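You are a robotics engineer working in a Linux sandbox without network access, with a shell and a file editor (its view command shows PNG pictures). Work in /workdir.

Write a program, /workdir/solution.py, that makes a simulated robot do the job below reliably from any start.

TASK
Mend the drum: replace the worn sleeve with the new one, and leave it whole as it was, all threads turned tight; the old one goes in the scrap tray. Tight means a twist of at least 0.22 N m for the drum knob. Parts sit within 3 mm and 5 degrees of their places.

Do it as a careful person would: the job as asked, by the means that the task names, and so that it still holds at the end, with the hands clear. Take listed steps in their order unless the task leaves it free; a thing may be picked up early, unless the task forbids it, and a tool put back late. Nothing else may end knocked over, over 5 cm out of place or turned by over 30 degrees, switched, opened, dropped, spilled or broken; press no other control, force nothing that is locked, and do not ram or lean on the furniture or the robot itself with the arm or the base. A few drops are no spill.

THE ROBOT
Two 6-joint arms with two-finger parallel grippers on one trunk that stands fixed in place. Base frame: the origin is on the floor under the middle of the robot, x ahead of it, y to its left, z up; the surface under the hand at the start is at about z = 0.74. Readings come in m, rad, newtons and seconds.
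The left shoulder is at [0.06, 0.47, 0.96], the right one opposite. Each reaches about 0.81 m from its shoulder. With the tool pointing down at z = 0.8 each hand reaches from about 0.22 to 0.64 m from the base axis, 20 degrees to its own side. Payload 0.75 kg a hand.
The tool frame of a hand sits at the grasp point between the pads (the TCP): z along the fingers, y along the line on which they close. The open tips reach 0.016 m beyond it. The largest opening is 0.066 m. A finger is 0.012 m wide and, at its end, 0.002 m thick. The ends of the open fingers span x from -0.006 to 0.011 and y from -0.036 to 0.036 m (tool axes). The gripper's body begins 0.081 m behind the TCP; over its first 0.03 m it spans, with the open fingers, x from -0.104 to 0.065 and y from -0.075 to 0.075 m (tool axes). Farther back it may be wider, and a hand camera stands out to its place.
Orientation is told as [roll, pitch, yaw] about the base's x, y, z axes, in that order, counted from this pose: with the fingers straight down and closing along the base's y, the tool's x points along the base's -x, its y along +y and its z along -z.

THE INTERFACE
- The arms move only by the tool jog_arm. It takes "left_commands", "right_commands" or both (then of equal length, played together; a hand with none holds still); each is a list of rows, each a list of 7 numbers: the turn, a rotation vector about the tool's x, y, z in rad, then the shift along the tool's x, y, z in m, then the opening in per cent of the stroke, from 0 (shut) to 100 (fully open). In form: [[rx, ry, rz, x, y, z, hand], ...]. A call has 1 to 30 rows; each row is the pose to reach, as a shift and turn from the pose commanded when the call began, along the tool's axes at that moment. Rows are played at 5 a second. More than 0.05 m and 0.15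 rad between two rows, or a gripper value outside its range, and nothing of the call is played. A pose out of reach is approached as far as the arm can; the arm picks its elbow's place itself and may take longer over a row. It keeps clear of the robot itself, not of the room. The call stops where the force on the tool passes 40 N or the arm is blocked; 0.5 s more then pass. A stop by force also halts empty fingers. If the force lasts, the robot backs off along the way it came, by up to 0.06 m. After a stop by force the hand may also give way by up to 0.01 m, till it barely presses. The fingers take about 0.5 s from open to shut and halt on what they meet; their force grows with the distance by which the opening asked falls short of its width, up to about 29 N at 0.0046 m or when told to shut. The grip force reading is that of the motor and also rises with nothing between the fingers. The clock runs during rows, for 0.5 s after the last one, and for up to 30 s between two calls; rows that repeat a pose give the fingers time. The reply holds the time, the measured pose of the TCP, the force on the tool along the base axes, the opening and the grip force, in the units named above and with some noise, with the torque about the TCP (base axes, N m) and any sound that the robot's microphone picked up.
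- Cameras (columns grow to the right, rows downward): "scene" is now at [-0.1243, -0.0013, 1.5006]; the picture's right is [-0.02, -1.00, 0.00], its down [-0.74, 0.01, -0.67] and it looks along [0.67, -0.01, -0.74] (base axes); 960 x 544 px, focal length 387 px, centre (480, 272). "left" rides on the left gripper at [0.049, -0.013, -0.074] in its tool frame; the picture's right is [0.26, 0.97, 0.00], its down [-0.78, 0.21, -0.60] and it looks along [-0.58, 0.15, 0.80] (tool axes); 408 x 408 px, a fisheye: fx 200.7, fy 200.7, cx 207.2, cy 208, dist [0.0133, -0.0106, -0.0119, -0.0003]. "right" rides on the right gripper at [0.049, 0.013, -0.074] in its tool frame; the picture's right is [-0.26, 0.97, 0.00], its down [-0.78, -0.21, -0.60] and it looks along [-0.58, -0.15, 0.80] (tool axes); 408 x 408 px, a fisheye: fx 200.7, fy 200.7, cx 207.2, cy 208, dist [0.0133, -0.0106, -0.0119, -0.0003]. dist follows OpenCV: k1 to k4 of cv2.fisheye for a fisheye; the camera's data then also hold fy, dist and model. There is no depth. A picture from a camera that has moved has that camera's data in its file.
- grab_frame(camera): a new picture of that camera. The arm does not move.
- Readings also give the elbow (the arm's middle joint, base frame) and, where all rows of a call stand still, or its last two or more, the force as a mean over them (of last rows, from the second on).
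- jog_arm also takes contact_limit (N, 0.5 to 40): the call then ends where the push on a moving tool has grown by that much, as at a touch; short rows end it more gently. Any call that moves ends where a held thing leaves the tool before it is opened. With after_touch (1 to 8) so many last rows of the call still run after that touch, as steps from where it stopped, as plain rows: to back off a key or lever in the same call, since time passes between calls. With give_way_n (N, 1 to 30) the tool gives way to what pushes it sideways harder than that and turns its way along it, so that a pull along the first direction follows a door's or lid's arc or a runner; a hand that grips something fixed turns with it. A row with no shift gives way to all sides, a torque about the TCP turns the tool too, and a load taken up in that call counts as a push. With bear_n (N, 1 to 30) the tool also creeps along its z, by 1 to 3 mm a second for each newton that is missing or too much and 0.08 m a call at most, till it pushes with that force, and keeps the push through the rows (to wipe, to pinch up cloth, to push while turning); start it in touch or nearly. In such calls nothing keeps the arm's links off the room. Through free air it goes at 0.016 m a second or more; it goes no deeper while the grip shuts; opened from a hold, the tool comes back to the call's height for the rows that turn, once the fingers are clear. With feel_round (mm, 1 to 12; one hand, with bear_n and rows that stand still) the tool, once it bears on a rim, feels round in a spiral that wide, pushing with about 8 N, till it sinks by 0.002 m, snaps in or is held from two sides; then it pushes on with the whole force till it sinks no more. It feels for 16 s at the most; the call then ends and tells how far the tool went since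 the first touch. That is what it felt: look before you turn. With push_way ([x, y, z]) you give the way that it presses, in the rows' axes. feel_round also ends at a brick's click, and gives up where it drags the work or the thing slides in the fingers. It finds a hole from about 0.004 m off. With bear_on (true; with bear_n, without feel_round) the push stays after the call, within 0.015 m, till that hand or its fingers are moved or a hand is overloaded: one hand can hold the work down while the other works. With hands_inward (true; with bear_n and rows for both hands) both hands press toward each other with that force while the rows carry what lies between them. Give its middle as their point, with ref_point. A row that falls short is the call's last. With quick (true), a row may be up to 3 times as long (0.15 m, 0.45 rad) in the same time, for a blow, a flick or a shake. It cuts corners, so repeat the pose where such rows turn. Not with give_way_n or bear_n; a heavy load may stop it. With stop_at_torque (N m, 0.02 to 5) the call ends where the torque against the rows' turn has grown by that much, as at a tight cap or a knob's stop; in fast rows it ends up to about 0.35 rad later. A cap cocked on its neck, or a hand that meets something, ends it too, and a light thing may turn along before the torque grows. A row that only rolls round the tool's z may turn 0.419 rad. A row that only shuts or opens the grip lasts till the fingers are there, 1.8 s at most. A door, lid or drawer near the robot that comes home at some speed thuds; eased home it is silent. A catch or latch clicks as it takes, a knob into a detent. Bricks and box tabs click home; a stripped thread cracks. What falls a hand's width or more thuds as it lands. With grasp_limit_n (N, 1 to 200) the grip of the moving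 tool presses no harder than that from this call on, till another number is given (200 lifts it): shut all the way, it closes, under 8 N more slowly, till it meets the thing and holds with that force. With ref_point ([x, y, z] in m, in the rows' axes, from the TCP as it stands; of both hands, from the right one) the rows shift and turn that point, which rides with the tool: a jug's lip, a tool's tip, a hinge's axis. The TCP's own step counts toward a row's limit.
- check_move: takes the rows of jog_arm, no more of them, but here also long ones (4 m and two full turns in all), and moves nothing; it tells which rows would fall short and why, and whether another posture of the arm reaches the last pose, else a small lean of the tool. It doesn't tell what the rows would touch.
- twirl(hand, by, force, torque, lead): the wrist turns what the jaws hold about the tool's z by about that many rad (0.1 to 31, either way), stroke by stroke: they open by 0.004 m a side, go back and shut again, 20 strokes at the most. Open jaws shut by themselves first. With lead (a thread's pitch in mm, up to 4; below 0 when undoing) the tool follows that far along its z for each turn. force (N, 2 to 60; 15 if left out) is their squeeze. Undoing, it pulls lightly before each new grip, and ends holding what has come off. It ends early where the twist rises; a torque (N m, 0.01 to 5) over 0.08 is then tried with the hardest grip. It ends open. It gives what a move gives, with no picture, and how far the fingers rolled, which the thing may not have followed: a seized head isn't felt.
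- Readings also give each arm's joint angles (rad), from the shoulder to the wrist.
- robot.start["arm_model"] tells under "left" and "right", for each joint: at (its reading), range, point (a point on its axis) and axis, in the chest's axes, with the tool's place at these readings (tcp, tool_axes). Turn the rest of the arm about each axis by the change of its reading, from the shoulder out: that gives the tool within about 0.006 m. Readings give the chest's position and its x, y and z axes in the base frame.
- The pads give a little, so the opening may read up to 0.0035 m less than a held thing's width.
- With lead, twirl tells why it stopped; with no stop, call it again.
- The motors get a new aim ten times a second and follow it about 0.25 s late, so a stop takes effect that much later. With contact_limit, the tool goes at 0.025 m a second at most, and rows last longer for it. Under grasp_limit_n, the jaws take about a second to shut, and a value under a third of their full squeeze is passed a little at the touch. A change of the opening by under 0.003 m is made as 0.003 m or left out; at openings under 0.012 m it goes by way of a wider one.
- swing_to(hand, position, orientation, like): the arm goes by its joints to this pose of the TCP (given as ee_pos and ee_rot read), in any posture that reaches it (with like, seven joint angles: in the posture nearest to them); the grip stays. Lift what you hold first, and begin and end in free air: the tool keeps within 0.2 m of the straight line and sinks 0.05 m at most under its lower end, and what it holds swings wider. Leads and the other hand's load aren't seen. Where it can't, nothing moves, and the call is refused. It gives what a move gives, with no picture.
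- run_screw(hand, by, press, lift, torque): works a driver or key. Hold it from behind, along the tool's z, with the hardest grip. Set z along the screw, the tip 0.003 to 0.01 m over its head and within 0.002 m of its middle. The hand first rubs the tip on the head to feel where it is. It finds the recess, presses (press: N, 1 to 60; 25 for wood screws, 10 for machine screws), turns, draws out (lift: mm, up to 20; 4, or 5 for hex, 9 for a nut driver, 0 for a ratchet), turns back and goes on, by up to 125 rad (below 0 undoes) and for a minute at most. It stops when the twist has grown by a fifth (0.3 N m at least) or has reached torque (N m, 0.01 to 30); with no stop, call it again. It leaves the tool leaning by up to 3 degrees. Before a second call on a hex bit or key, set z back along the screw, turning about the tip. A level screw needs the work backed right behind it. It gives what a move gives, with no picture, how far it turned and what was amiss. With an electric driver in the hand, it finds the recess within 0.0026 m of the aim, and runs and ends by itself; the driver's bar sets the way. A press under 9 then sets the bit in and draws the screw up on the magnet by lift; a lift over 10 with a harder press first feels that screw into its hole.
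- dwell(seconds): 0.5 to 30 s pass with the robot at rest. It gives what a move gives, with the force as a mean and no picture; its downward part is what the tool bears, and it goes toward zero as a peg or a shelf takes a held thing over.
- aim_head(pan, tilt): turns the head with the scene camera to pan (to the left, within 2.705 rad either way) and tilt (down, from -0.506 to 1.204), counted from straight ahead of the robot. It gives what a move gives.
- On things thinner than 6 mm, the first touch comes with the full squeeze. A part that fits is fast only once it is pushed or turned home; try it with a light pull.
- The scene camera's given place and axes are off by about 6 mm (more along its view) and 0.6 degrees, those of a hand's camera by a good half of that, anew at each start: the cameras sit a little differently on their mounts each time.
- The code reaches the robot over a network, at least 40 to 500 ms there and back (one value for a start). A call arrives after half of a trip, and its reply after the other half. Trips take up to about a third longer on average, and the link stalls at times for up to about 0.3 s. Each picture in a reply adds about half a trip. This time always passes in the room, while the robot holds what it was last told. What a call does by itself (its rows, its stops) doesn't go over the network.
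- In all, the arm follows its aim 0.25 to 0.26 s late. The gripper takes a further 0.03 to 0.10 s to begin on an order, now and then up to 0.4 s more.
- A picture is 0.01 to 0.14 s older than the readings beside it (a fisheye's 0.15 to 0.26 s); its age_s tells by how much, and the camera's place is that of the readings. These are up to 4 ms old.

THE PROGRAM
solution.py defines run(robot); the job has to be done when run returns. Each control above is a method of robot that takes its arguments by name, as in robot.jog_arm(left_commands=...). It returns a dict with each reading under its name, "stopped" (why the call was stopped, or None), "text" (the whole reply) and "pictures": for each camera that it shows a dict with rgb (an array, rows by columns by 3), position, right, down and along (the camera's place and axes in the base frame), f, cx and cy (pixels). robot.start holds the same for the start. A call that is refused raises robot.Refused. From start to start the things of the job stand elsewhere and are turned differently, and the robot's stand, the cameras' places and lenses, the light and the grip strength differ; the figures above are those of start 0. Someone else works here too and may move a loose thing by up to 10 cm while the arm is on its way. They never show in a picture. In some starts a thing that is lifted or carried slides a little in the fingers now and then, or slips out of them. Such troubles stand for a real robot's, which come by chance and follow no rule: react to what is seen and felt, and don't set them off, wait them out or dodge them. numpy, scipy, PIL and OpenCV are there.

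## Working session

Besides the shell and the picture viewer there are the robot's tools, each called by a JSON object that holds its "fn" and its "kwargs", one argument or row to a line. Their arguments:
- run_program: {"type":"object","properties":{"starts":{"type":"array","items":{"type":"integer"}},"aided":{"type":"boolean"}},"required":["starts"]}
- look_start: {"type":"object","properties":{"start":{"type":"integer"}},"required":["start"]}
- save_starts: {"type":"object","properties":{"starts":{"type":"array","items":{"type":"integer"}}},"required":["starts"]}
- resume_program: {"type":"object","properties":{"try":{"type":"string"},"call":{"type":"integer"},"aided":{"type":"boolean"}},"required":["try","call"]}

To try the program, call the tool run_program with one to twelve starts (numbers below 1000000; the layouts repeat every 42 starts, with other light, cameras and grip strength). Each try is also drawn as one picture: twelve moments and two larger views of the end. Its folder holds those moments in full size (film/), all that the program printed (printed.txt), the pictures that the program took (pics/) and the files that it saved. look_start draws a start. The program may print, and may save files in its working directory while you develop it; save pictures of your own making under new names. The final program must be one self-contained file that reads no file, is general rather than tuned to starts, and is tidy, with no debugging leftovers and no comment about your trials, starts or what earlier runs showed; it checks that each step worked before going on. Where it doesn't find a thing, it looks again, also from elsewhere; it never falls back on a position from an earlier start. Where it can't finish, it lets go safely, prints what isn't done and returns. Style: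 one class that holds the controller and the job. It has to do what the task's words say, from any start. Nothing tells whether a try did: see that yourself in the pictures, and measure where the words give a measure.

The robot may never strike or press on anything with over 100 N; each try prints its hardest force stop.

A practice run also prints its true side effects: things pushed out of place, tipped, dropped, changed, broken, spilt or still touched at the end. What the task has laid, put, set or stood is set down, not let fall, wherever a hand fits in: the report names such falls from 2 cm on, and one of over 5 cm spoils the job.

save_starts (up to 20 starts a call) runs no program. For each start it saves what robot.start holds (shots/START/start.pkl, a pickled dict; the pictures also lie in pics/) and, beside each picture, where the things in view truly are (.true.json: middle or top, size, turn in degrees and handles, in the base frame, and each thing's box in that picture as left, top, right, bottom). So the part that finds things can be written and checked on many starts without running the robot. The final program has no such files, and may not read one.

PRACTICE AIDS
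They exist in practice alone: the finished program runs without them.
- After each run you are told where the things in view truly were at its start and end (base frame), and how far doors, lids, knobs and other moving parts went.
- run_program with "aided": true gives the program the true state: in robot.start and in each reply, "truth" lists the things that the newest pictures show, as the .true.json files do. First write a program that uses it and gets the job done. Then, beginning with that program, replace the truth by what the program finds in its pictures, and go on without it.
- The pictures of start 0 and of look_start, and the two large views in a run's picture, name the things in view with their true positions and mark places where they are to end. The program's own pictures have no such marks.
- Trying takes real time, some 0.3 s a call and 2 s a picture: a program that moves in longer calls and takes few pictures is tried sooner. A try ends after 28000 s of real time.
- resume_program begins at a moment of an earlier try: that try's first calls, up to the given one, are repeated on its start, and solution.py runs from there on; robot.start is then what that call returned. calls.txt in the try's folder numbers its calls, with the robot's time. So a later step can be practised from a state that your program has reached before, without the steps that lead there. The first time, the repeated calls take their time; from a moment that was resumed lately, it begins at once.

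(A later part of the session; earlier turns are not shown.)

{"fn": "run_program", "kwargs": {
  "starts": [5051,5052,5053,5054,5055,5056,5057,5058,5059,5060]
}}

```text
start 5051: the program ran to its end; ended at 642 s after 530 calls; force stops 0; side effects: none; picture: runs/065_start5051/film.png
truly, at the start (base frame, m): drum setting post middle [0.343, 0.173, 0.816], turned -99.0 degrees; wide steel flange middle [0.343, 0.173, 0.779], turned -99.0 degrees; new sleeve middle [0.503, 0.31, 0.769], turned 15.0 degrees; blue fine sleeve middle [0.343, 0.173, 0.839], turned -99.0 degrees; thick alloy flange middle [0.343, 0.173, 0.864], turned -99.0 degrees; drum knob middle [0.343, 0.173, 0.88], turned -99.0 degrees; worn sleeve middle [0.343, 0.173, 0.801], turned -99.0 degrees; scrap tray top [0.459, -0.076, 0.754], turned -88.0 degrees; scrap tray middle [0.459, -0.076, 0.764], turned -88.0 degrees; sanding drum parts board middle [0.391, 0.173, 0.745], turned -88.0 degrees
truly, at the end (base frame, m): drum setting post middle [0.346, 0.172, 0.816], turned -107.0 degrees; wide steel flange middle [0.346, 0.172, 0.779], turned -107.0 degrees; new sleeve middle [0.347, 0.172, 0.801], turned -21.0 degrees; blue fine sleeve middle [0.347, 0.172, 0.839], turned -109.0 degrees; thick alloy flange middle [0.346, 0.172, 0.864], turned -94.0 degrees; drum knob middle [0.346, 0.172, 0.88], turned 87.0 degrees; worn sleeve middle [0.456, -0.076, 0.773], turned -137.0 degrees; scrap tray top [0.459, -0.076, 0.754], turned -88.0 degrees
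The drum is mended, and the worn sleeve is in the scrap tray.

start 5052: the program ran to its end; ended at 835 s after 541 calls; force stops 0; side effects: none; picture: runs/065_start5052/film.png
truly, at the start (base frame, m): drum setting post middle [0.412, 0.203, 0.816], turned -135.0 degrees; wide steel flange middle [0.412, 0.203, 0.779], turned -135.0 degrees; new sleeve middle [0.398, 0.459, 0.769], turned 7.0 degrees; blue fine sleeve middle [0.412, 0.203, 0.839], turned -135.0 degrees; thick alloy flange middle [0.412, 0.203, 0.864], turned -135.0 degrees; drum knob middle [0.412, 0.203, 0.88], turned -135.0 degrees; worn sleeve middle [0.412, 0.203, 0.801], turned -135.0 degrees; scrap tray top [0.491, -0.063, 0.754], turned -91.0 degrees; scrap tray middle [0.491, -0.063, 0.764], turned -91.0 degrees; sanding drum parts board middle [0.437, 0.189, 0.745], turned -91.0 degrees
truly, at the end (base frame, m): drum setting post middle [0.414, 0.201, 0.816], turned -138.0 degrees; wide steel flange middle [0.415, 0.201, 0.779], turned -139.0 degrees; new sleeve middle [0.415, 0.201, 0.801], turned -30.0 degrees; blue fine sleeve middle [0.414, 0.2, 0.839], turned -139.0 degrees; thick alloy flange middle [0.415, 0.201, 0.864], turned -143.0 degrees; drum knob middle [0.414, 0.201, 0.88], turned -79.0 degrees; worn sleeve middle [0.489, -0.063, 0.773], turned -174.0 degrees; scrap tray top [0.491, -0.063, 0.754], turned -91.0 degrees
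The drum is mended, and the worn sleeve is in the scrap tray.

start 5053: the program ran to its end; ended at 682 s after 530 calls; force stops 0; side effects: none; picture: runs/065_start5053/film.png
truly, at the start (base frame, m): drum setting post middle [0.32, 0.268, 0.816], turned -147.0 degrees; wide steel flange middle [0.32, 0.268, 0.779], turned -147.0 degrees; new sleeve middle [0.381, 0.489, 0.769], turned -94.0 degrees; blue fine sleeve middle [0.32, 0.268, 0.839], turned -147.0 degrees; thick alloy flange middle [0.32, 0.268, 0.864], turned -147.0 degrees; drum knob middle [0.32, 0.268, 0.88], turned -147.0 degrees; worn sleeve middle [0.32, 0.268, 0.801], turned -147.0 degrees; scrap tray top [0.43, -0.039, 0.754], turned -88.0 degrees; scrap tray middle [0.43, -0.039, 0.764], turned -88.0 degrees; sanding drum parts board middle [0.359, 0.209, 0.745], turned -88.0 degrees; sanding drum leaflet middle [0.673, 0.067, 0.873], turned -89.0 degrees; blue work t-shirt middle [0.662, 0.479, 0.784], its own corners (two of the hem, then the upper outer ends) [[0.568, 0.471, 0.743], [0.672, 0.497, 0.742], [0.581, 0.351, 0.752], [0.593, 0.539, 0.741]], the middle of its top edge [0.772, 0.447, 0.745], 12% lying open
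truly, at the end (base frame, m): drum setting post middle [0.32, 0.266, 0.816], turned -152.0 degrees; wide steel flange middle [0.32, 0.266, 0.779], turned -151.0 degrees; new sleeve middle [0.32, 0.266, 0.801], turned -143.0 degrees; blue fine sleeve middle [0.32, 0.266, 0.839], turned -153.0 degrees; thick alloy flange middle [0.32, 0.266, 0.863], turned -147.0 degrees; drum knob middle [0.32, 0.266, 0.88], turned 35.0 degrees; worn sleeve middle [0.431, -0.038, 0.773], turned -30.0 degrees; scrap tray top [0.43, -0.039, 0.754], turned -88.0 degrees; sanding drum parts board middle [0.36, 0.208, 0.745], turned -88.0 degrees; blue work t-shirt middle [0.662, 0.479, 0.784], its own corners (two of the hem, then the upper outer ends) [[0.568, 0.471, 0.743], [0.672, 0.497, 0.742], [0.581, 0.351, 0.752], [0.593, 0.539, 0.741]], the middle of its top edge [0.772, 0.447, 0.745], 12% lying open
The drum is mended, and the worn sleeve is in the scrap tray.

start 5054: the program ran to its end; ended at 613 s after 516 calls; force stops 2, the hardest at 40 N; side effects: none; picture: runs/065_start5054/film.png
truly, at the start (base frame, m): drum setting post middle [0.384, 0.21, 0.816], turned -112.0 degrees; wide steel flange middle [0.384, 0.21, 0.779], turned -112.0 degrees; new sleeve middle [0.347, 0.481, 0.769], turned -41.0 degrees; blue fine sleeve middle [0.384, 0.21, 0.839], turned -112.0 degrees; thick alloy flange middle [0.384, 0.21, 0.864], turned -112.0 degrees; drum knob middle [0.384, 0.21, 0.88], turned -112.0 degrees; worn sleeve middle [0.384, 0.21, 0.801], turned -112.0 degrees; scrap tray top [0.421, -0.039, 0.754], turned -94.0 degrees; scrap tray middle [0.421, -0.039, 0.764], turned -94.0 degrees; sanding drum parts board middle [0.379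, 0.215, 0.745], turned -94.0 degrees
truly, at the end (base frame, m): drum setting post middle [0.387, 0.214, 0.816], turned -123.0 degrees; wide steel flange middle [0.387, 0.213, 0.779], turned -123.0 degrees; new sleeve middle [0.387, 0.214, 0.801], turned -95.0 degrees; blue fine sleeve middle [0.387, 0.214, 0.839], turned -126.0 degrees; thick alloy flange middle [0.387, 0.213, 0.864], turned -124.0 degrees; drum knob middle [0.387, 0.214, 0.88], turned 90.0 degrees; worn sleeve middle [0.42, -0.042, 0.773], turned -69.0 degrees; scrap tray top [0.421, -0.039, 0.754], turned -94.0 degrees; sanding drum parts board middle [0.379, 0.215, 0.745], turned -94.0 degrees
The drum is mended, and the worn sleeve is in the scrap tray.

start 5055: the program ran to its end; ended at 918 s after 542 calls; force stops 0; side effects: none; picture: runs/065_start5055/film.png
truly, at the start (base frame, m): drum setting post middle [0.412, 0.06, 0.816], turned -70.0 degrees; wide steel flange middle [0.412, 0.06, 0.779], turned -70.0 degrees; new sleeve middle [0.576, 0.078, 0.769], turned -40.0 degrees; blue fine sleeve middle [0.412, 0.06, 0.839], turned -70.0 degrees; thick alloy flange middle [0.412, 0.06, 0.864], turned -70.0 degrees; drum knob middle [0.412, 0.06, 0.88], turned -70.0 degrees; worn sleeve middle [0.412, 0.06, 0.801], turned -70.0 degrees; scrap tray top [0.532, -0.176, 0.754], turned -90.0 degrees; scrap tray middle [0.532, -0.176, 0.764], turned -90.0 degrees; sanding drum parts board middle [0.471, 0.074, 0.745], turned -90.0 degrees
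truly, at the end (base frame, m): drum setting post middle [0.416, 0.06, 0.816], turned -75.0 degrees; wide steel flange middle [0.416, 0.06, 0.779], turned -75.0 degrees; new sleeve middle [0.416, 0.058, 0.801], turned -166.0 degrees; blue fine sleeve middle [0.416, 0.059, 0.839], turned -83.0 degrees; thick alloy flange middle [0.416, 0.059, 0.863], turned -106.0 degrees; drum knob middle [0.416, 0.06, 0.88], turned 155.0 degrees; worn sleeve middle [0.53, -0.175, 0.773], turned -79.0 degrees; scrap tray top [0.532, -0.176, 0.754], turned -90.0 degrees
The drum is mended, and the worn sleeve is in the scrap tray.

start 5056: the program ran to its end; ended at 733 s after 558 calls; force stops 0; side effects: none; picture: runs/065_start5056/film.png
truly, at the start (base frame, m): drum setting post middle [0.388, 0.088, 0.816], turned -108.0 degrees; wide steel flange middle [0.388, 0.088, 0.779], turned -108.0 degrees; new sleeve middle [0.552, 0.07, 0.769], turned -57.0 degrees; blue fine sleeve middle [0.388, 0.088, 0.839], turned -108.0 degrees; thick alloy flange middle [0.388, 0.088, 0.864], turned -108.0 degrees; drum knob middle [0.388, 0.088, 0.88], turned -108.0 degrees; worn sleeve middle [0.388, 0.088, 0.801], turned -108.0 degrees; scrap tray top [0.483, -0.184, 0.754], turned -91.0 degrees; sanding drum parts board middle [0.428, 0.067, 0.745], turned -91.0 degrees; scrap tray middle [0.483, -0.184, 0.764], turned -91.0 degrees; sanding drum leaflet middle [0.749, -0.092, 0.873], turned -83.0 degrees
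truly, at the end (base frame, m): drum setting post middle [0.39, 0.087, 0.816], turned -110.0 degrees; wide steel flange middle [0.391, 0.087, 0.779], turned -109.0 degrees; new sleeve middle [0.391, 0.087, 0.801], turned -91.0 degrees; blue fine sleeve middle [0.391, 0.087, 0.839], turned -108.0 degrees; thick alloy flange middle [0.391, 0.087, 0.864], turned -109.0 degrees; drum knob middle [0.39, 0.087, 0.88], turned 107.0 degrees; worn sleeve middle [0.482, -0.187, 0.773], turned -167.0 degrees; scrap tray top [0.483, -0.184, 0.754], turned -91.0 degrees; scrap tray middle [0.483, -0.184, 0.764], turned -91.0 degrees
The drum is mended, and the worn sleeve is in the scrap tray.

start 5057: the program ran to its end; ended at 719 s after 539 calls; force stops 0; side effects: none; picture: runs/065_start5057/film.png
truly, at the start (base frame, m): drum setting post middle [0.412, 0.284, 0.816], turned -95.0 degrees; wide steel flange middle [0.412, 0.284, 0.779], turned -95.0 degrees; new sleeve middle [0.446, 0.147, 0.769], turned 108.0 degrees; blue fine sleeve middle [0.412, 0.284, 0.839], turned -95.0 degrees; thick alloy flange middle [0.412, 0.284, 0.864], turned -95.0 degrees; drum knob middle [0.412, 0.284, 0.88], turned -95.0 degrees; worn sleeve middle [0.412, 0.284, 0.801], turned -95.0 degrees; scrap tray top [0.495, -0.034, 0.754], turned -93.0 degrees; scrap tray middle [0.495, -0.034, 0.764], turned -93.0 degrees; sanding drum parts board middle [0.449, 0.219, 0.745], turned -93.0 degrees
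truly, at the end (base frame, m): drum setting post middle [0.414, 0.283, 0.816], turned -104.0 degrees; wide steel flange middle [0.414, 0.282, 0.779], turned -103.0 degrees; new sleeve middle [0.414, 0.283, 0.801], turned 109.0 degrees; blue fine sleeve middle [0.414, 0.283, 0.839], turned -98.0 degrees; thick alloy flange middle [0.414, 0.283, 0.863], turned -105.0 degrees; drum knob middle [0.414, 0.283, 0.88], turned -20.0 degrees; worn sleeve middle [0.487, -0.033, 0.773], turned 177.0 degrees; scrap tray top [0.495, -0.034, 0.754], turned -93.0 degrees; sanding drum parts board middle [0.45, 0.219, 0.745], turned -93.0 degrees
The drum is mended, and the worn sleeve is in the scrap tray.

start 5058: the program ran to its end; ended at 689 s after 546 calls; force stops 0; side effects: none; picture: runs/065_start5058/film.png
truly, at the start (base frame, m): drum setting post middle [0.399, 0.05, 0.816], turned -137.0 degrees; wide steel flange middle [0.399, 0.05, 0.779], turned -137.0 degrees; new sleeve middle [0.327, 0.238, 0.769], turned -34.0 degrees; blue fine sleeve middle [0.399, 0.05, 0.839], turned -137.0 degrees; thick alloy flange middle [0.399, 0.05, 0.864], turned -137.0 degrees; drum knob middle [0.399, 0.05, 0.88], turned -137.0 degrees; worn sleeve middle [0.399, 0.05, 0.801], turned -137.0 degrees; scrap tray top [0.45, -0.141, 0.754], turned -90.0 degrees; scrap tray middle [0.45, -0.141, 0.764], turned -90.0 degrees; sanding drum parts board middle [0.391, 0.109, 0.745], turned -90.0 degrees; sanding drum leaflet middle [0.702, -0.037, 0.873], turned -97.0 degrees
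truly, at the end (base frame, m): drum setting post middle [0.397, 0.051, 0.816], turned -146.0 degrees; wide steel flange middle [0.396, 0.051, 0.779], turned -145.0 degrees; new sleeve middle [0.397, 0.051, 0.801], turned -51.0 degrees; blue fine sleeve middle [0.396, 0.051, 0.839], turned -155.0 degrees; thick alloy flange middle [0.397, 0.051, 0.863], turned -147.0 degrees; drum knob middle [0.397, 0.051, 0.88], turned 91.0 degrees; worn sleeve middle [0.448, -0.144, 0.773], turned -127.0 degrees; scrap tray top [0.45, -0.141, 0.754], turned -90.0 degrees
The drum is mended, and the worn sleeve is in the scrap tray.

start 5059: the program ran to its end; ended at 698 s after 515 calls; force stops 0; side effects: none; picture: runs/065_start5059/film.png
truly, at the start (base frame, m): drum setting post middle [0.321, 0.095, 0.816], turned -108.0 degrees; wide steel flange middle [0.321, 0.095, 0.779], turned -108.0 degrees; new sleeve middle [0.425, 0.316, 0.769], turned -44.0 degrees; blue fine sleeve middle [0.321, 0.095, 0.839], turned -108.0 degrees; thick alloy flange middle [0.321, 0.095, 0.864], turned -108.0 degrees; drum knob middle [0.321, 0.095, 0.88], turned -108.0 degrees; worn sleeve middle [0.321, 0.095, 0.801], turned -108.0 degrees; scrap tray top [0.394, -0.065, 0.754], turned -88.0 degrees; scrap tray middle [0.394, -0.065, 0.764], turned -88.0 degrees; sanding drum leaflet middle [0.639, 0.004, 0.873], turned -93.0 degrees; sanding drum parts board middle [0.326, 0.183, 0.745], turned -88.0 degrees
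truly, at the end (base frame, m): drum setting post middle [0.318, 0.093, 0.816], turned -114.0 degrees; wide steel flange middle [0.317, 0.093, 0.779], turned -114.0 degrees; new sleeve middle [0.317, 0.093, 0.801], turned -81.0 degrees; blue fine sleeve middle [0.317, 0.092, 0.839], turned -115.0 degrees; thick alloy flange middle [0.318, 0.093, 0.864], turned -113.0 degrees; drum knob middle [0.318, 0.093, 0.88], turned 95.0 degrees; worn sleeve middle [0.396, -0.062, 0.773], turned -115.0 degrees; scrap tray top [0.394, -0.065, 0.754], turned -88.0 degrees; sanding drum parts board middle [0.327, 0.183, 0.745], turned -88.0 degrees
The drum is mended, and the worn sleeve is in the scrap tray.

start 5060: the program ran to its end; ended at 1235 s after 821 calls; force stops 0; side effects: none; picture: runs/065_start5060/film.png
truly, at the start (base frame, m): drum setting post middle [0.438, 0.013, 0.816], turned -58.0 degrees; wide steel flange middle [0.438, 0.013, 0.779], turned -58.0 degrees; new sleeve middle [0.489, 0.385, 0.769], turned 28.0 degrees; blue fine sleeve middle [0.438, 0.013, 0.839], turned -58.0 degrees; thick alloy flange middle [0.438, 0.013, 0.864], turned -58.0 degrees; drum knob middle [0.438, 0.013, 0.88], turned -58.0 degrees; worn sleeve middle [0.438, 0.013, 0.801], turned -58.0 degrees; scrap tray top [0.488, -0.147, 0.754], turned -90.0 degrees; scrap tray middle [0.488, -0.147, 0.764], turned -90.0 degrees; sanding drum parts board middle [0.426, 0.103, 0.745], turned -90.0 degrees
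truly, at the end (base frame, m): drum setting post middle [0.445, 0.016, 0.816], turned -72.0 degrees; wide steel flange middle [0.446, 0.016, 0.779], turned -72.0 degrees; new sleeve middle [0.446, 0.015, 0.801], turned -27.0 degrees; blue fine sleeve middle [0.446, 0.015, 0.839], turned -73.0 degrees; thick alloy flange middle [0.446, 0.016, 0.863], turned -74.0 degrees; drum knob middle [0.445, 0.016, 0.88], turned -153.0 degrees; worn sleeve middle [0.487, -0.147, 0.773], turned -94.0 degrees; scrap tray top [0.488, -0.147, 0.754], turned -90.0 degrees
The drum is mended, and the worn sleeve is in the scrap tray.
```

```bash
cd /workdir && cmp solution.py dev/solution_063.py && ls runs/065_start5054 && grep -n -iE 'stop(ped)? |force' runs/065_start5054/calls.txt | grep -v stop_at | head -8 | cut -c1-260; head -3 runs/065_start5054/calls.txt | cut -c1-200
```

```text
calls.txt
film
film.png
pics
printed.txt
solution.py
1 1.1 s dwell
2 1.1 s grab_frame
3 2.3 s dwell
```

{"fn": "run_program", "kwargs": {
  "starts": [5061,5062,5063,5064,5065,5066,5067,5068,5069,5070,5071]
}}

```text
start 5061: the program ran to its end; ended at 751 s after 545 calls; force stops 0; side effects: none; picture: runs/066_start5061/film.png
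truly, at the start (base frame, m): drum setting post middle [0.397, 0.144, 0.816], turned -44.0 degrees; wide steel flange middle [0.397, 0.144, 0.779], turned -44.0 degrees; new sleeve middle [0.541, 0.208, 0.769], turned 0.0 degrees; blue fine sleeve middle [0.397, 0.144, 0.839], turned -44.0 degrees; thick alloy flange middle [0.397, 0.144, 0.864], turned -44.0 degrees; drum knob middle [0.397, 0.144, 0.88], turned -44.0 degrees; worn sleeve middle [0.397, 0.144, 0.801], turned -44.0 degrees; scrap tray top [0.53, -0.129, 0.754], turned -89.0 degrees; scrap tray middle [0.53, -0.129, 0.764], turned -89.0 degrees; sanding drum parts board middle [0.466, 0.12, 0.745], turned -89.0 degrees
truly, at the end (base frame, m): drum setting post middle [0.4, 0.15, 0.816], turned -64.0 degrees; wide steel flange middle [0.399, 0.15, 0.779], turned -63.0 degrees; new sleeve middle [0.399, 0.15, 0.801], turned -33.0 degrees; blue fine sleeve middle [0.399, 0.15, 0.839], turned -62.0 degrees; thick alloy flange middle [0.4, 0.15, 0.863], turned -64.0 degrees; drum knob middle [0.4, 0.15, 0.88], turned 149.0 degrees; worn sleeve middle [0.53, -0.129, 0.773], turned -83.0 degrees; scrap tray top [0.53, -0.129, 0.754], turned -89.0 degrees
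The drum is mended, and the worn sleeve is in the scrap tray.

start 5062: the program ran to its end; ended at 746 s after 534 calls; force stops 0; side effects: none; picture: runs/066_start5062/film.png
truly, at the start (base frame, m): drum setting post middle [0.381, 0.131, 0.816], turned -34.0 degrees; wide steel flange middle [0.381, 0.131, 0.779], turned -34.0 degrees; new sleeve middle [0.55, 0.266, 0.769], turned 96.0 degrees; blue fine sleeve middle [0.381, 0.131, 0.839], turned -34.0 degrees; thick alloy flange middle [0.381, 0.131, 0.864], turned -34.0 degrees; drum knob middle [0.381, 0.131, 0.88], turned -34.0 degrees; worn sleeve middle [0.381, 0.131, 0.801], turned -34.0 degrees; scrap tray top [0.506, -0.144, 0.754], turned -88.0 degrees; sanding drum parts board middle [0.435, 0.104, 0.745], turned -88.0 degrees; scrap tray middle [0.506, -0.144, 0.764], turned -88.0 degrees
truly, at the end (base frame, m): drum setting post middle [0.381, 0.131, 0.816], turned -41.0 degrees; wide steel flange middle [0.381, 0.132, 0.779], turned -41.0 degrees; new sleeve middle [0.381, 0.132, 0.801], turned 66.0 degrees; blue fine sleeve middle [0.381, 0.131, 0.839], turned -41.0 degrees; thick alloy flange middle [0.381, 0.131, 0.864], turned -40.0 degrees; drum knob middle [0.381, 0.131, 0.88], turned 145.0 degrees; worn sleeve middle [0.502, -0.143, 0.773], turned -55.0 degrees; scrap tray top [0.506, -0.144, 0.754], turned -88.0 degrees
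The drum is mended, and the worn sleeve is in the scrap tray.

start 5063: the program ran to its end; ended at 729 s after 600 calls; force stops 0; side effects: none; picture: runs/066_start5063/film.png
truly, at the start (base frame, m): drum setting post middle [0.35, 0.005, 0.816], turned -131.0 degrees; wide steel flange middle [0.35, 0.005, 0.779], turned -131.0 degrees; new sleeve middle [0.429, 0.236, 0.769], turned 156.0 degrees; blue fine sleeve middle [0.35, 0.005, 0.839], turned -131.0 degrees; thick alloy flange middle [0.35, 0.005, 0.864], turned -131.0 degrees; drum knob middle [0.35, 0.005, 0.88], turned -131.0 degrees; worn sleeve middle [0.35, 0.005, 0.801], turned -131.0 degrees; scrap tray top [0.41, -0.248, 0.754], turned -92.0 degrees; scrap tray middle [0.41, -0.248, 0.764], turned -92.0 degrees; sanding drum parts board middle [0.36, 0.004, 0.745], turned -92.0 degrees; sanding drum leaflet middle [0.677, -0.093, 0.873], turned -84.0 degrees
truly, at the end (base frame, m): drum setting post middle [0.347, 0.006, 0.816], turned -136.0 degrees; wide steel flange middle [0.347, 0.006, 0.779], turned -137.0 degrees; rubber drum core middle [0.347, 0.006, 0.82], turned -139.0 degrees; new sleeve middle [0.347, 0.006, 0.801], turned 64.0 degrees; blue fine sleeve middle [0.348, 0.006, 0.839], turned -140.0 degrees; thick alloy flange middle [0.347, 0.006, 0.864], turned -126.0 degrees; drum knob middle [0.347, 0.006, 0.88], turned -35.0 degrees; worn sleeve middle [0.41, -0.247, 0.773], turned -158.0 degrees; scrap tray top [0.41, -0.248, 0.754], turned -92.0 degrees; scrap tray middle [0.41, -0.248, 0.764], turned -92.0 degrees
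An attempt to take the flange off failed, as the flange slipped out of the fingers.
The drum is mended, and the worn sleeve is in the scrap tray.

start 5064: the program ran to its end; ended at 1293 s after 798 calls; force stops 0; side effects: none; picture: runs/066_start5064/film.png
truly, at the start (base frame, m): drum setting post middle [0.478, 0.08, 0.816], turned -34.0 degrees; wide steel flange middle [0.478, 0.08, 0.779], turned -34.0 degrees; new sleeve middle [0.573, 0.242, 0.769], turned -31.0 degrees; blue fine sleeve middle [0.478, 0.08, 0.839], turned -34.0 degrees; thick alloy flange middle [0.478, 0.08, 0.864], turned -34.0 degrees; drum knob middle [0.478, 0.08, 0.88], turned -34.0 degrees; worn sleeve middle [0.478, 0.08, 0.801], turned -34.0 degrees; scrap tray top [0.523, -0.142, 0.754], turned -91.0 degrees; sanding drum parts board middle [0.468, 0.109, 0.745], turned -91.0 degrees; scrap tray middle [0.523, -0.142, 0.764], turned -91.0 degrees
truly, at the end (base frame, m): drum setting post middle [0.476, 0.081, 0.816], turned -37.0 degrees; wide steel flange middle [0.476, 0.081, 0.779], turned -38.0 degrees; new sleeve middle [0.475, 0.081, 0.801], turned -60.0 degrees; blue fine sleeve middle [0.475, 0.081, 0.839], turned -39.0 degrees; thick alloy flange middle [0.476, 0.081, 0.864], turned -37.0 degrees; drum knob middle [0.476, 0.081, 0.88], turned -75.0 degrees; worn sleeve middle [0.523, -0.145, 0.773], turned -69.0 degrees; scrap tray top [0.523, -0.142, 0.754], turned -91.0 degrees
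The drum is mended, and the worn sleeve is in the scrap tray.

start 5065: the program ran to its end; ended at 703 s after 571 calls; force stops 0; side effects: none; picture: runs/066_start5065/film.png
truly, at the start (base frame, m): drum setting post middle [0.352, 0.077, 0.816], turned -112.0 degrees; wide steel flange middle [0.352, 0.077, 0.779], turned -112.0 degrees; new sleeve middle [0.422, 0.261, 0.769], turned -99.0 degrees; blue fine sleeve middle [0.352, 0.077, 0.839], turned -112.0 degrees; thick alloy flange middle [0.352, 0.077, 0.864], turned -112.0 degrees; drum knob middle [0.352, 0.077, 0.88], turned -112.0 degrees; worn sleeve middle [0.352, 0.077, 0.801], turned -112.0 degrees; scrap tray top [0.389, -0.102, 0.754], turned -93.0 degrees; scrap tray middle [0.389, -0.102, 0.764], turned -93.0 degrees; sanding drum parts board middle [0.344, 0.151, 0.745], turned -93.0 degrees; sanding drum leaflet middle [0.676, -0.036, 0.873], turned -97.0 degrees; blue work t-shirt middle [0.662, 0.429, 0.784], its own corners (two of the hem, then the upper outer ends) [[0.568, 0.421, 0.743], [0.672, 0.447, 0.742], [0.581, 0.301, 0.752], [0.593, 0.489, 0.741]], the middle of its top edge [0.772, 0.397, 0.745], 12% lying open
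truly, at the end (base frame, m): drum setting post middle [0.351, 0.077, 0.816], turned -115.0 degrees; wide steel flange middle [0.352, 0.077, 0.779], turned -116.0 degrees; new sleeve middle [0.351, 0.076, 0.801], turned -133.0 degrees; blue fine sleeve middle [0.351, 0.076, 0.839], turned -113.0 degrees; thick alloy flange middle [0.351, 0.076, 0.864], turned -114.0 degrees; drum knob middle [0.351, 0.077, 0.88], turned -21.0 degrees; worn sleeve middle [0.389, -0.103, 0.773], turned -133.0 degrees; scrap tray top [0.389, -0.102, 0.754], turned -93.0 degrees; blue work t-shirt middle [0.662, 0.429, 0.784], its own corners (two of the hem, then the upper outer ends) [[0.568, 0.421, 0.743], [0.672, 0.447, 0.742], [0.581, 0.301, 0.752], [0.593, 0.489, 0.741]], the middle of its top edge [0.772, 0.397, 0.745], 12% lying open
The drum is mended, and the worn sleeve is in the scrap tray.

start 5066: the program ran to its end; ended at 904 s after 570 calls; force stops 0; side effects: none; picture: runs/066_start5066/film.png
truly, at the start (base frame, m): drum setting post middle [0.382, 0.078, 0.816], turned -81.0 degrees; wide steel flange middle [0.382, 0.078, 0.779], turned -81.0 degrees; new sleeve middle [0.251, 0.177, 0.769], turned -106.0 degrees; blue fine sleeve middle [0.382, 0.078, 0.839], turned -81.0 degrees; thick alloy flange middle [0.382, 0.078, 0.864], turned -81.0 degrees; drum knob middle [0.382, 0.078, 0.88], turned -81.0 degrees; worn sleeve middle [0.382, 0.078, 0.801], turned -81.0 degrees; scrap tray top [0.369, -0.149, 0.754], turned -93.0 degrees; scrap tray middle [0.369, -0.149, 0.764], turned -93.0 degrees; sanding drum parts board middle [0.323, 0.104, 0.745], turned -93.0 degrees; sanding drum leaflet middle [0.674, -0.085, 0.873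], turned -98.0 degrees
truly, at the end (base frame, m): drum setting post middle [0.382, 0.081, 0.816], turned -92.0 degrees; wide steel flange middle [0.382, 0.081, 0.779], turned -93.0 degrees; new sleeve middle [0.382, 0.08, 0.801], turned -129.0 degrees; blue fine sleeve middle [0.382, 0.08, 0.839], turned -94.0 degrees; thick alloy flange middle [0.382, 0.08, 0.863], turned -92.0 degrees; drum knob middle [0.382, 0.081, 0.88], turned -29.0 degrees; worn sleeve middle [0.369, -0.151, 0.773], turned -63.0 degrees; scrap tray top [0.369, -0.15, 0.754], turned -93.0 degrees
An attempt to put the worn sleeve in the tray failed, as the worn sleeve is not where it was.
The drum is mended, and the worn sleeve is in the scrap tray.

start 5067: the program ran to its end; ended at 751 s after 588 calls; force stops 0; side effects: none; picture: runs/066_start5067/film.png
truly, at the start (base frame, m): drum setting post middle [0.475, 0.136, 0.816], turned -130.0 degrees; wide steel flange middle [0.475, 0.136, 0.779], turned -130.0 degrees; new sleeve middle [0.419, 0.28, 0.769], turned 8.0 degrees; blue fine sleeve middle [0.475, 0.136, 0.839], turned -130.0 degrees; thick alloy flange middle [0.475, 0.136, 0.864], turned -130.0 degrees; drum knob middle [0.475, 0.136, 0.88], turned -130.0 degrees; worn sleeve middle [0.475, 0.136, 0.801], turned -130.0 degrees; scrap tray top [0.559, -0.175, 0.754], turned -90.0 degrees; sanding drum parts board middle [0.498, 0.074, 0.745], turned -90.0 degrees; scrap tray middle [0.559, -0.175, 0.764], turned -90.0 degrees
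truly, at the end (base frame, m): drum setting post middle [0.473, 0.139, 0.816], turned -148.0 degrees; wide steel flange middle [0.472, 0.139, 0.779], turned -148.0 degrees; new sleeve middle [0.472, 0.139, 0.801], turned -46.0 degrees; blue fine sleeve middle [0.472, 0.139, 0.839], turned -149.0 degrees; thick alloy flange middle [0.473, 0.14, 0.863], turned -148.0 degrees; drum knob middle [0.473, 0.139, 0.88], turned -84.0 degrees; worn sleeve middle [0.557, -0.176, 0.773], turned -173.0 degrees; scrap tray top [0.559, -0.175, 0.754], turned -90.0 degrees
The drum is mended, and the worn sleeve is in the scrap tray.

start 5068: the program ran to its end; ended at 1284 s after 835 calls; force stops 0; side effects: none; picture: runs/066_start5068/film.png
truly, at the start (base frame, m): drum setting post middle [0.446, 0.021, 0.816], turned -121.0 degrees; wide steel flange middle [0.446, 0.021, 0.779], turned -121.0 degrees; new sleeve middle [0.512, 0.213, 0.769], turned -13.0 degrees; blue fine sleeve middle [0.446, 0.021, 0.839], turned -121.0 degrees; thick alloy flange middle [0.446, 0.021, 0.864], turned -121.0 degrees; drum knob middle [0.446, 0.021, 0.88], turned -121.0 degrees; worn sleeve middle [0.446, 0.021, 0.801], turned -121.0 degrees; scrap tray top [0.486, -0.141, 0.754], turned -89.0 degrees; sanding drum parts board middle [0.421, 0.108, 0.745], turned -89.0 degrees; scrap tray middle [0.486, -0.141, 0.764], turned -89.0 degrees
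truly, at the end (base frame, m): drum setting post middle [0.45, 0.019, 0.816], turned -126.0 degrees; wide steel flange middle [0.45, 0.02, 0.779], turned -128.0 degrees; new sleeve middle [0.45, 0.02, 0.801], turned -44.0 degrees; blue fine sleeve middle [0.45, 0.02, 0.839], turned -125.0 degrees; thick alloy flange middle [0.45, 0.02, 0.863], turned -130.0 degrees; drum knob middle [0.45, 0.019, 0.88], turned 155.0 degrees; worn sleeve middle [0.484, -0.142, 0.773], turned -155.0 degrees; scrap tray top [0.486, -0.141, 0.754], turned -89.0 degrees
The drum is mended, and the worn sleeve is in the scrap tray.

start 5069: the program ran to its end; ended at 1320 s after 770 calls; force stops 0; side effects: none; picture: runs/066_start5069/film.png
truly, at the start (base frame, m): drum setting post middle [0.488, 0.086, 0.816], turned -45.0 degrees; wide steel flange middle [0.488, 0.086, 0.779], turned -45.0 degrees; new sleeve middle [0.497, 0.251, 0.769], turned -29.0 degrees; blue fine sleeve middle [0.488, 0.086, 0.839], turned -45.0 degrees; thick alloy flange middle [0.488, 0.086, 0.864], turned -45.0 degrees; drum knob middle [0.488, 0.086, 0.88], turned -45.0 degrees; worn sleeve middle [0.488, 0.086, 0.801], turned -45.0 degrees; scrap tray top [0.545, -0.19, 0.754], turned -94.0 degrees; sanding drum parts board middle [0.503, 0.064, 0.745], turned -94.0 degrees; scrap tray middle [0.545, -0.19, 0.764], turned -94.0 degrees
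truly, at the end (base frame, m): drum setting post middle [0.49, 0.084, 0.816], turned -50.0 degrees; wide steel flange middle [0.49, 0.084, 0.779], turned -51.0 degrees; new sleeve middle [0.49, 0.083, 0.801], turned -53.0 degrees; blue fine sleeve middle [0.49, 0.083, 0.839], turned -51.0 degrees; thick alloy flange middle [0.49, 0.083, 0.863], turned -50.0 degrees; drum knob middle [0.49, 0.084, 0.88], turned -140.0 degrees; worn sleeve middle [0.544, -0.19, 0.773], turned -83.0 degrees; scrap tray top [0.545, -0.19, 0.754], turned -94.0 degrees
The drum is mended, and the worn sleeve is in the scrap tray.

start 5070: the program ran to its end; ended at 705 s after 566 calls; force stops 0; side effects: none; picture: runs/066_start5070/film.png
truly, at the start (base frame, m): drum setting post middle [0.466, 0.155, 0.816], turned -108.0 degrees; wide steel flange middle [0.466, 0.155, 0.779], turned -108.0 degrees; new sleeve middle [0.603, 0.177, 0.769], turned -132.0 degrees; blue fine sleeve middle [0.466, 0.155, 0.839], turned -108.0 degrees; thick alloy flange middle [0.466, 0.155, 0.864], turned -108.0 degrees; drum knob middle [0.466, 0.155, 0.88], turned -108.0 degrees; worn sleeve middle [0.466, 0.155, 0.801], turned -108.0 degrees; scrap tray top [0.55, -0.129, 0.754], turned -87.0 degrees; scrap tray middle [0.55, -0.129, 0.764], turned -87.0 degrees; sanding drum parts board middle [0.476, 0.117, 0.745], turned -87.0 degrees
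truly, at the end (base frame, m): drum setting post middle [0.461, 0.155, 0.816], turned -122.0 degrees; wide steel flange middle [0.46, 0.155, 0.779], turned -123.0 degrees; new sleeve middle [0.46, 0.156, 0.801], turned -156.0 degrees; blue fine sleeve middle [0.46, 0.155, 0.839], turned -122.0 degrees; thick alloy flange middle [0.461, 0.155, 0.863], turned -123.0 degrees; drum knob middle [0.461, 0.155, 0.88], turned 82.0 degrees; worn sleeve middle [0.548, -0.128, 0.773], turned -136.0 degrees; scrap tray top [0.55, -0.129, 0.754], turned -87.0 degrees
The drum is mended, and the worn sleeve is in the scrap tray.

start 5071: the program ran to its end; ended at 1195 s after 855 calls; force stops 0; side effects: none; picture: runs/066_start5071/film.png
truly, at the start (base frame, m): drum setting post middle [0.549, 0.166, 0.816], turned -135.0 degrees; wide steel flange middle [0.549, 0.166, 0.779], turned -135.0 degrees; new sleeve middle [0.417, 0.332, 0.769], turned -126.0 degrees; blue fine sleeve middle [0.549, 0.166, 0.839], turned -135.0 degrees; thick alloy flange middle [0.549, 0.166, 0.864], turned -135.0 degrees; drum knob middle [0.549, 0.166, 0.88], turned -135.0 degrees; worn sleeve middle [0.549, 0.166, 0.801], turned -135.0 degrees; scrap tray top [0.529, -0.148, 0.754], turned -90.0 degrees; scrap tray middle [0.529, -0.148, 0.764], turned -90.0 degrees; sanding drum parts board middle [0.47, 0.102, 0.745], turned -90.0 degrees; blue work t-shirt middle [0.762, 0.429, 0.784], its own corners (two of the hem, then the upper outer ends) [[0.668, 0.421, 0.743], [0.772, 0.447, 0.742], [0.681, 0.3, 0.752], [0.693, 0.489, 0.741]], the middle of its top edge [0.872, 0.397, 0.745], 12% lying open
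truly, at the end (base frame, m): drum setting post middle [0.549, 0.175, 0.816], turned -155.0 degrees; wide steel flange middle [0.55, 0.175, 0.779], turned -153.0 degrees; new sleeve middle [0.55, 0.175, 0.801], turned -140.0 degrees; blue fine sleeve middle [0.55, 0.175, 0.839], turned -153.0 degrees; thick alloy flange middle [0.55, 0.175, 0.863], turned -154.0 degrees; drum knob middle [0.549, 0.175, 0.88], turned 158.0 degrees; worn sleeve middle [0.529, -0.15, 0.773], turned 180.0 degrees; scrap tray top [0.529, -0.148, 0.754], turned -90.0 degrees
The drum is mended, and the worn sleeve is in the scrap tray.
```

```bash
cd /workdir && cmp solution.py dev/solution_063.py && cmp solution.py runs/066_start5071/solution.py && echo same; grep -vE 's (dwell|grab_frame|jog_arm|aim_head)$' runs/065_start5054/calls.txt | head -5 | cut -c1-200; grep -H 'attempt\|Stopped\|may not' runs/06[3-6]_*/printed.txt | cut -c1-160
```

```text
same
runs/064_start5047/printed.txt:An attempt to take the flange off failed, as the flange slipped out of the fingers.
runs/066_start5063/printed.txt:An attempt to take the flange off failed, as the flange slipped out of the fingers.
runs/066_start5066/printed.txt:An attempt to put the worn sleeve in the tray failed, as the worn sleeve is not where it was.
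```

View /workdir/runs/066_start5066/film.png

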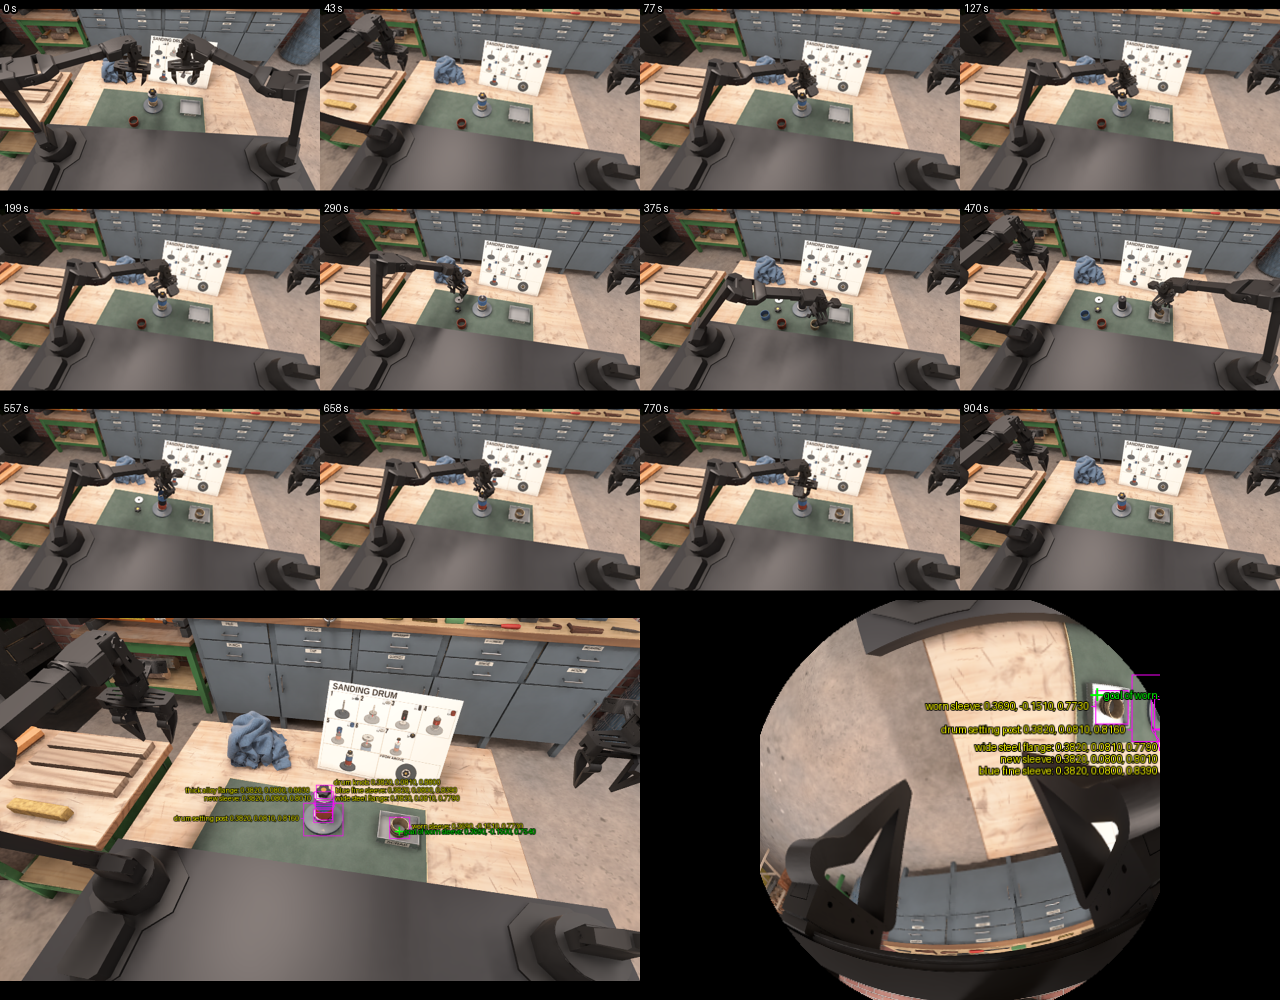

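```bash
cd /workdir && cmp solution.py dev/solution_063.py && echo same && python -c "import ast;t=ast.parse(open('solution.py').read());print([(type(n).__name__,n.name) for n in t.body if isinstance(n,(ast.ClassDef,ast.FunctionDef))])" && wc -l solution.py && grep -n -E "truth|open\(|pickle|imwrite|\.save\(" solution.py; ls runs | tail -12
```

```text
same
[('FunctionDef', 'turn'), ('FunctionDef', 'turn_of'), ('FunctionDef', 'unit'), ('FunctionDef', 'size'), ('FunctionDef', 'lean_of'), ('FunctionDef', 'apart'), ('FunctionDef', 'margin'), ('FunctionDef', 'wrap'), ('FunctionDef', 'grid'), ('FunctionDef', 'ring'), ('FunctionDef', 'oblong'), ('FunctionDef', 'rim'), ('FunctionDef', 'flank'), ('FunctionDef', 'outline'), ('FunctionDef', 'likeness'), ('FunctionDef', 'make_thing'), ('FunctionDef', 'turns_of'), ('FunctionDef', 'make_post'), ('FunctionDef', 'make_tray'), ('FunctionDef', 'make_knob'), ('FunctionDef', 'make_flange'), ('FunctionDef', 'make_sleeve'), ('ClassDef', 'DrumMender'), ('FunctionDef', 'run')]
1348 solution.py
065_start5060
066_start5061
066_start5062
066_start5063
066_start5064
066_start5065
066_start5066
066_start5067
066_start5068
066_start5069
066_start5070
066_start5071
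```

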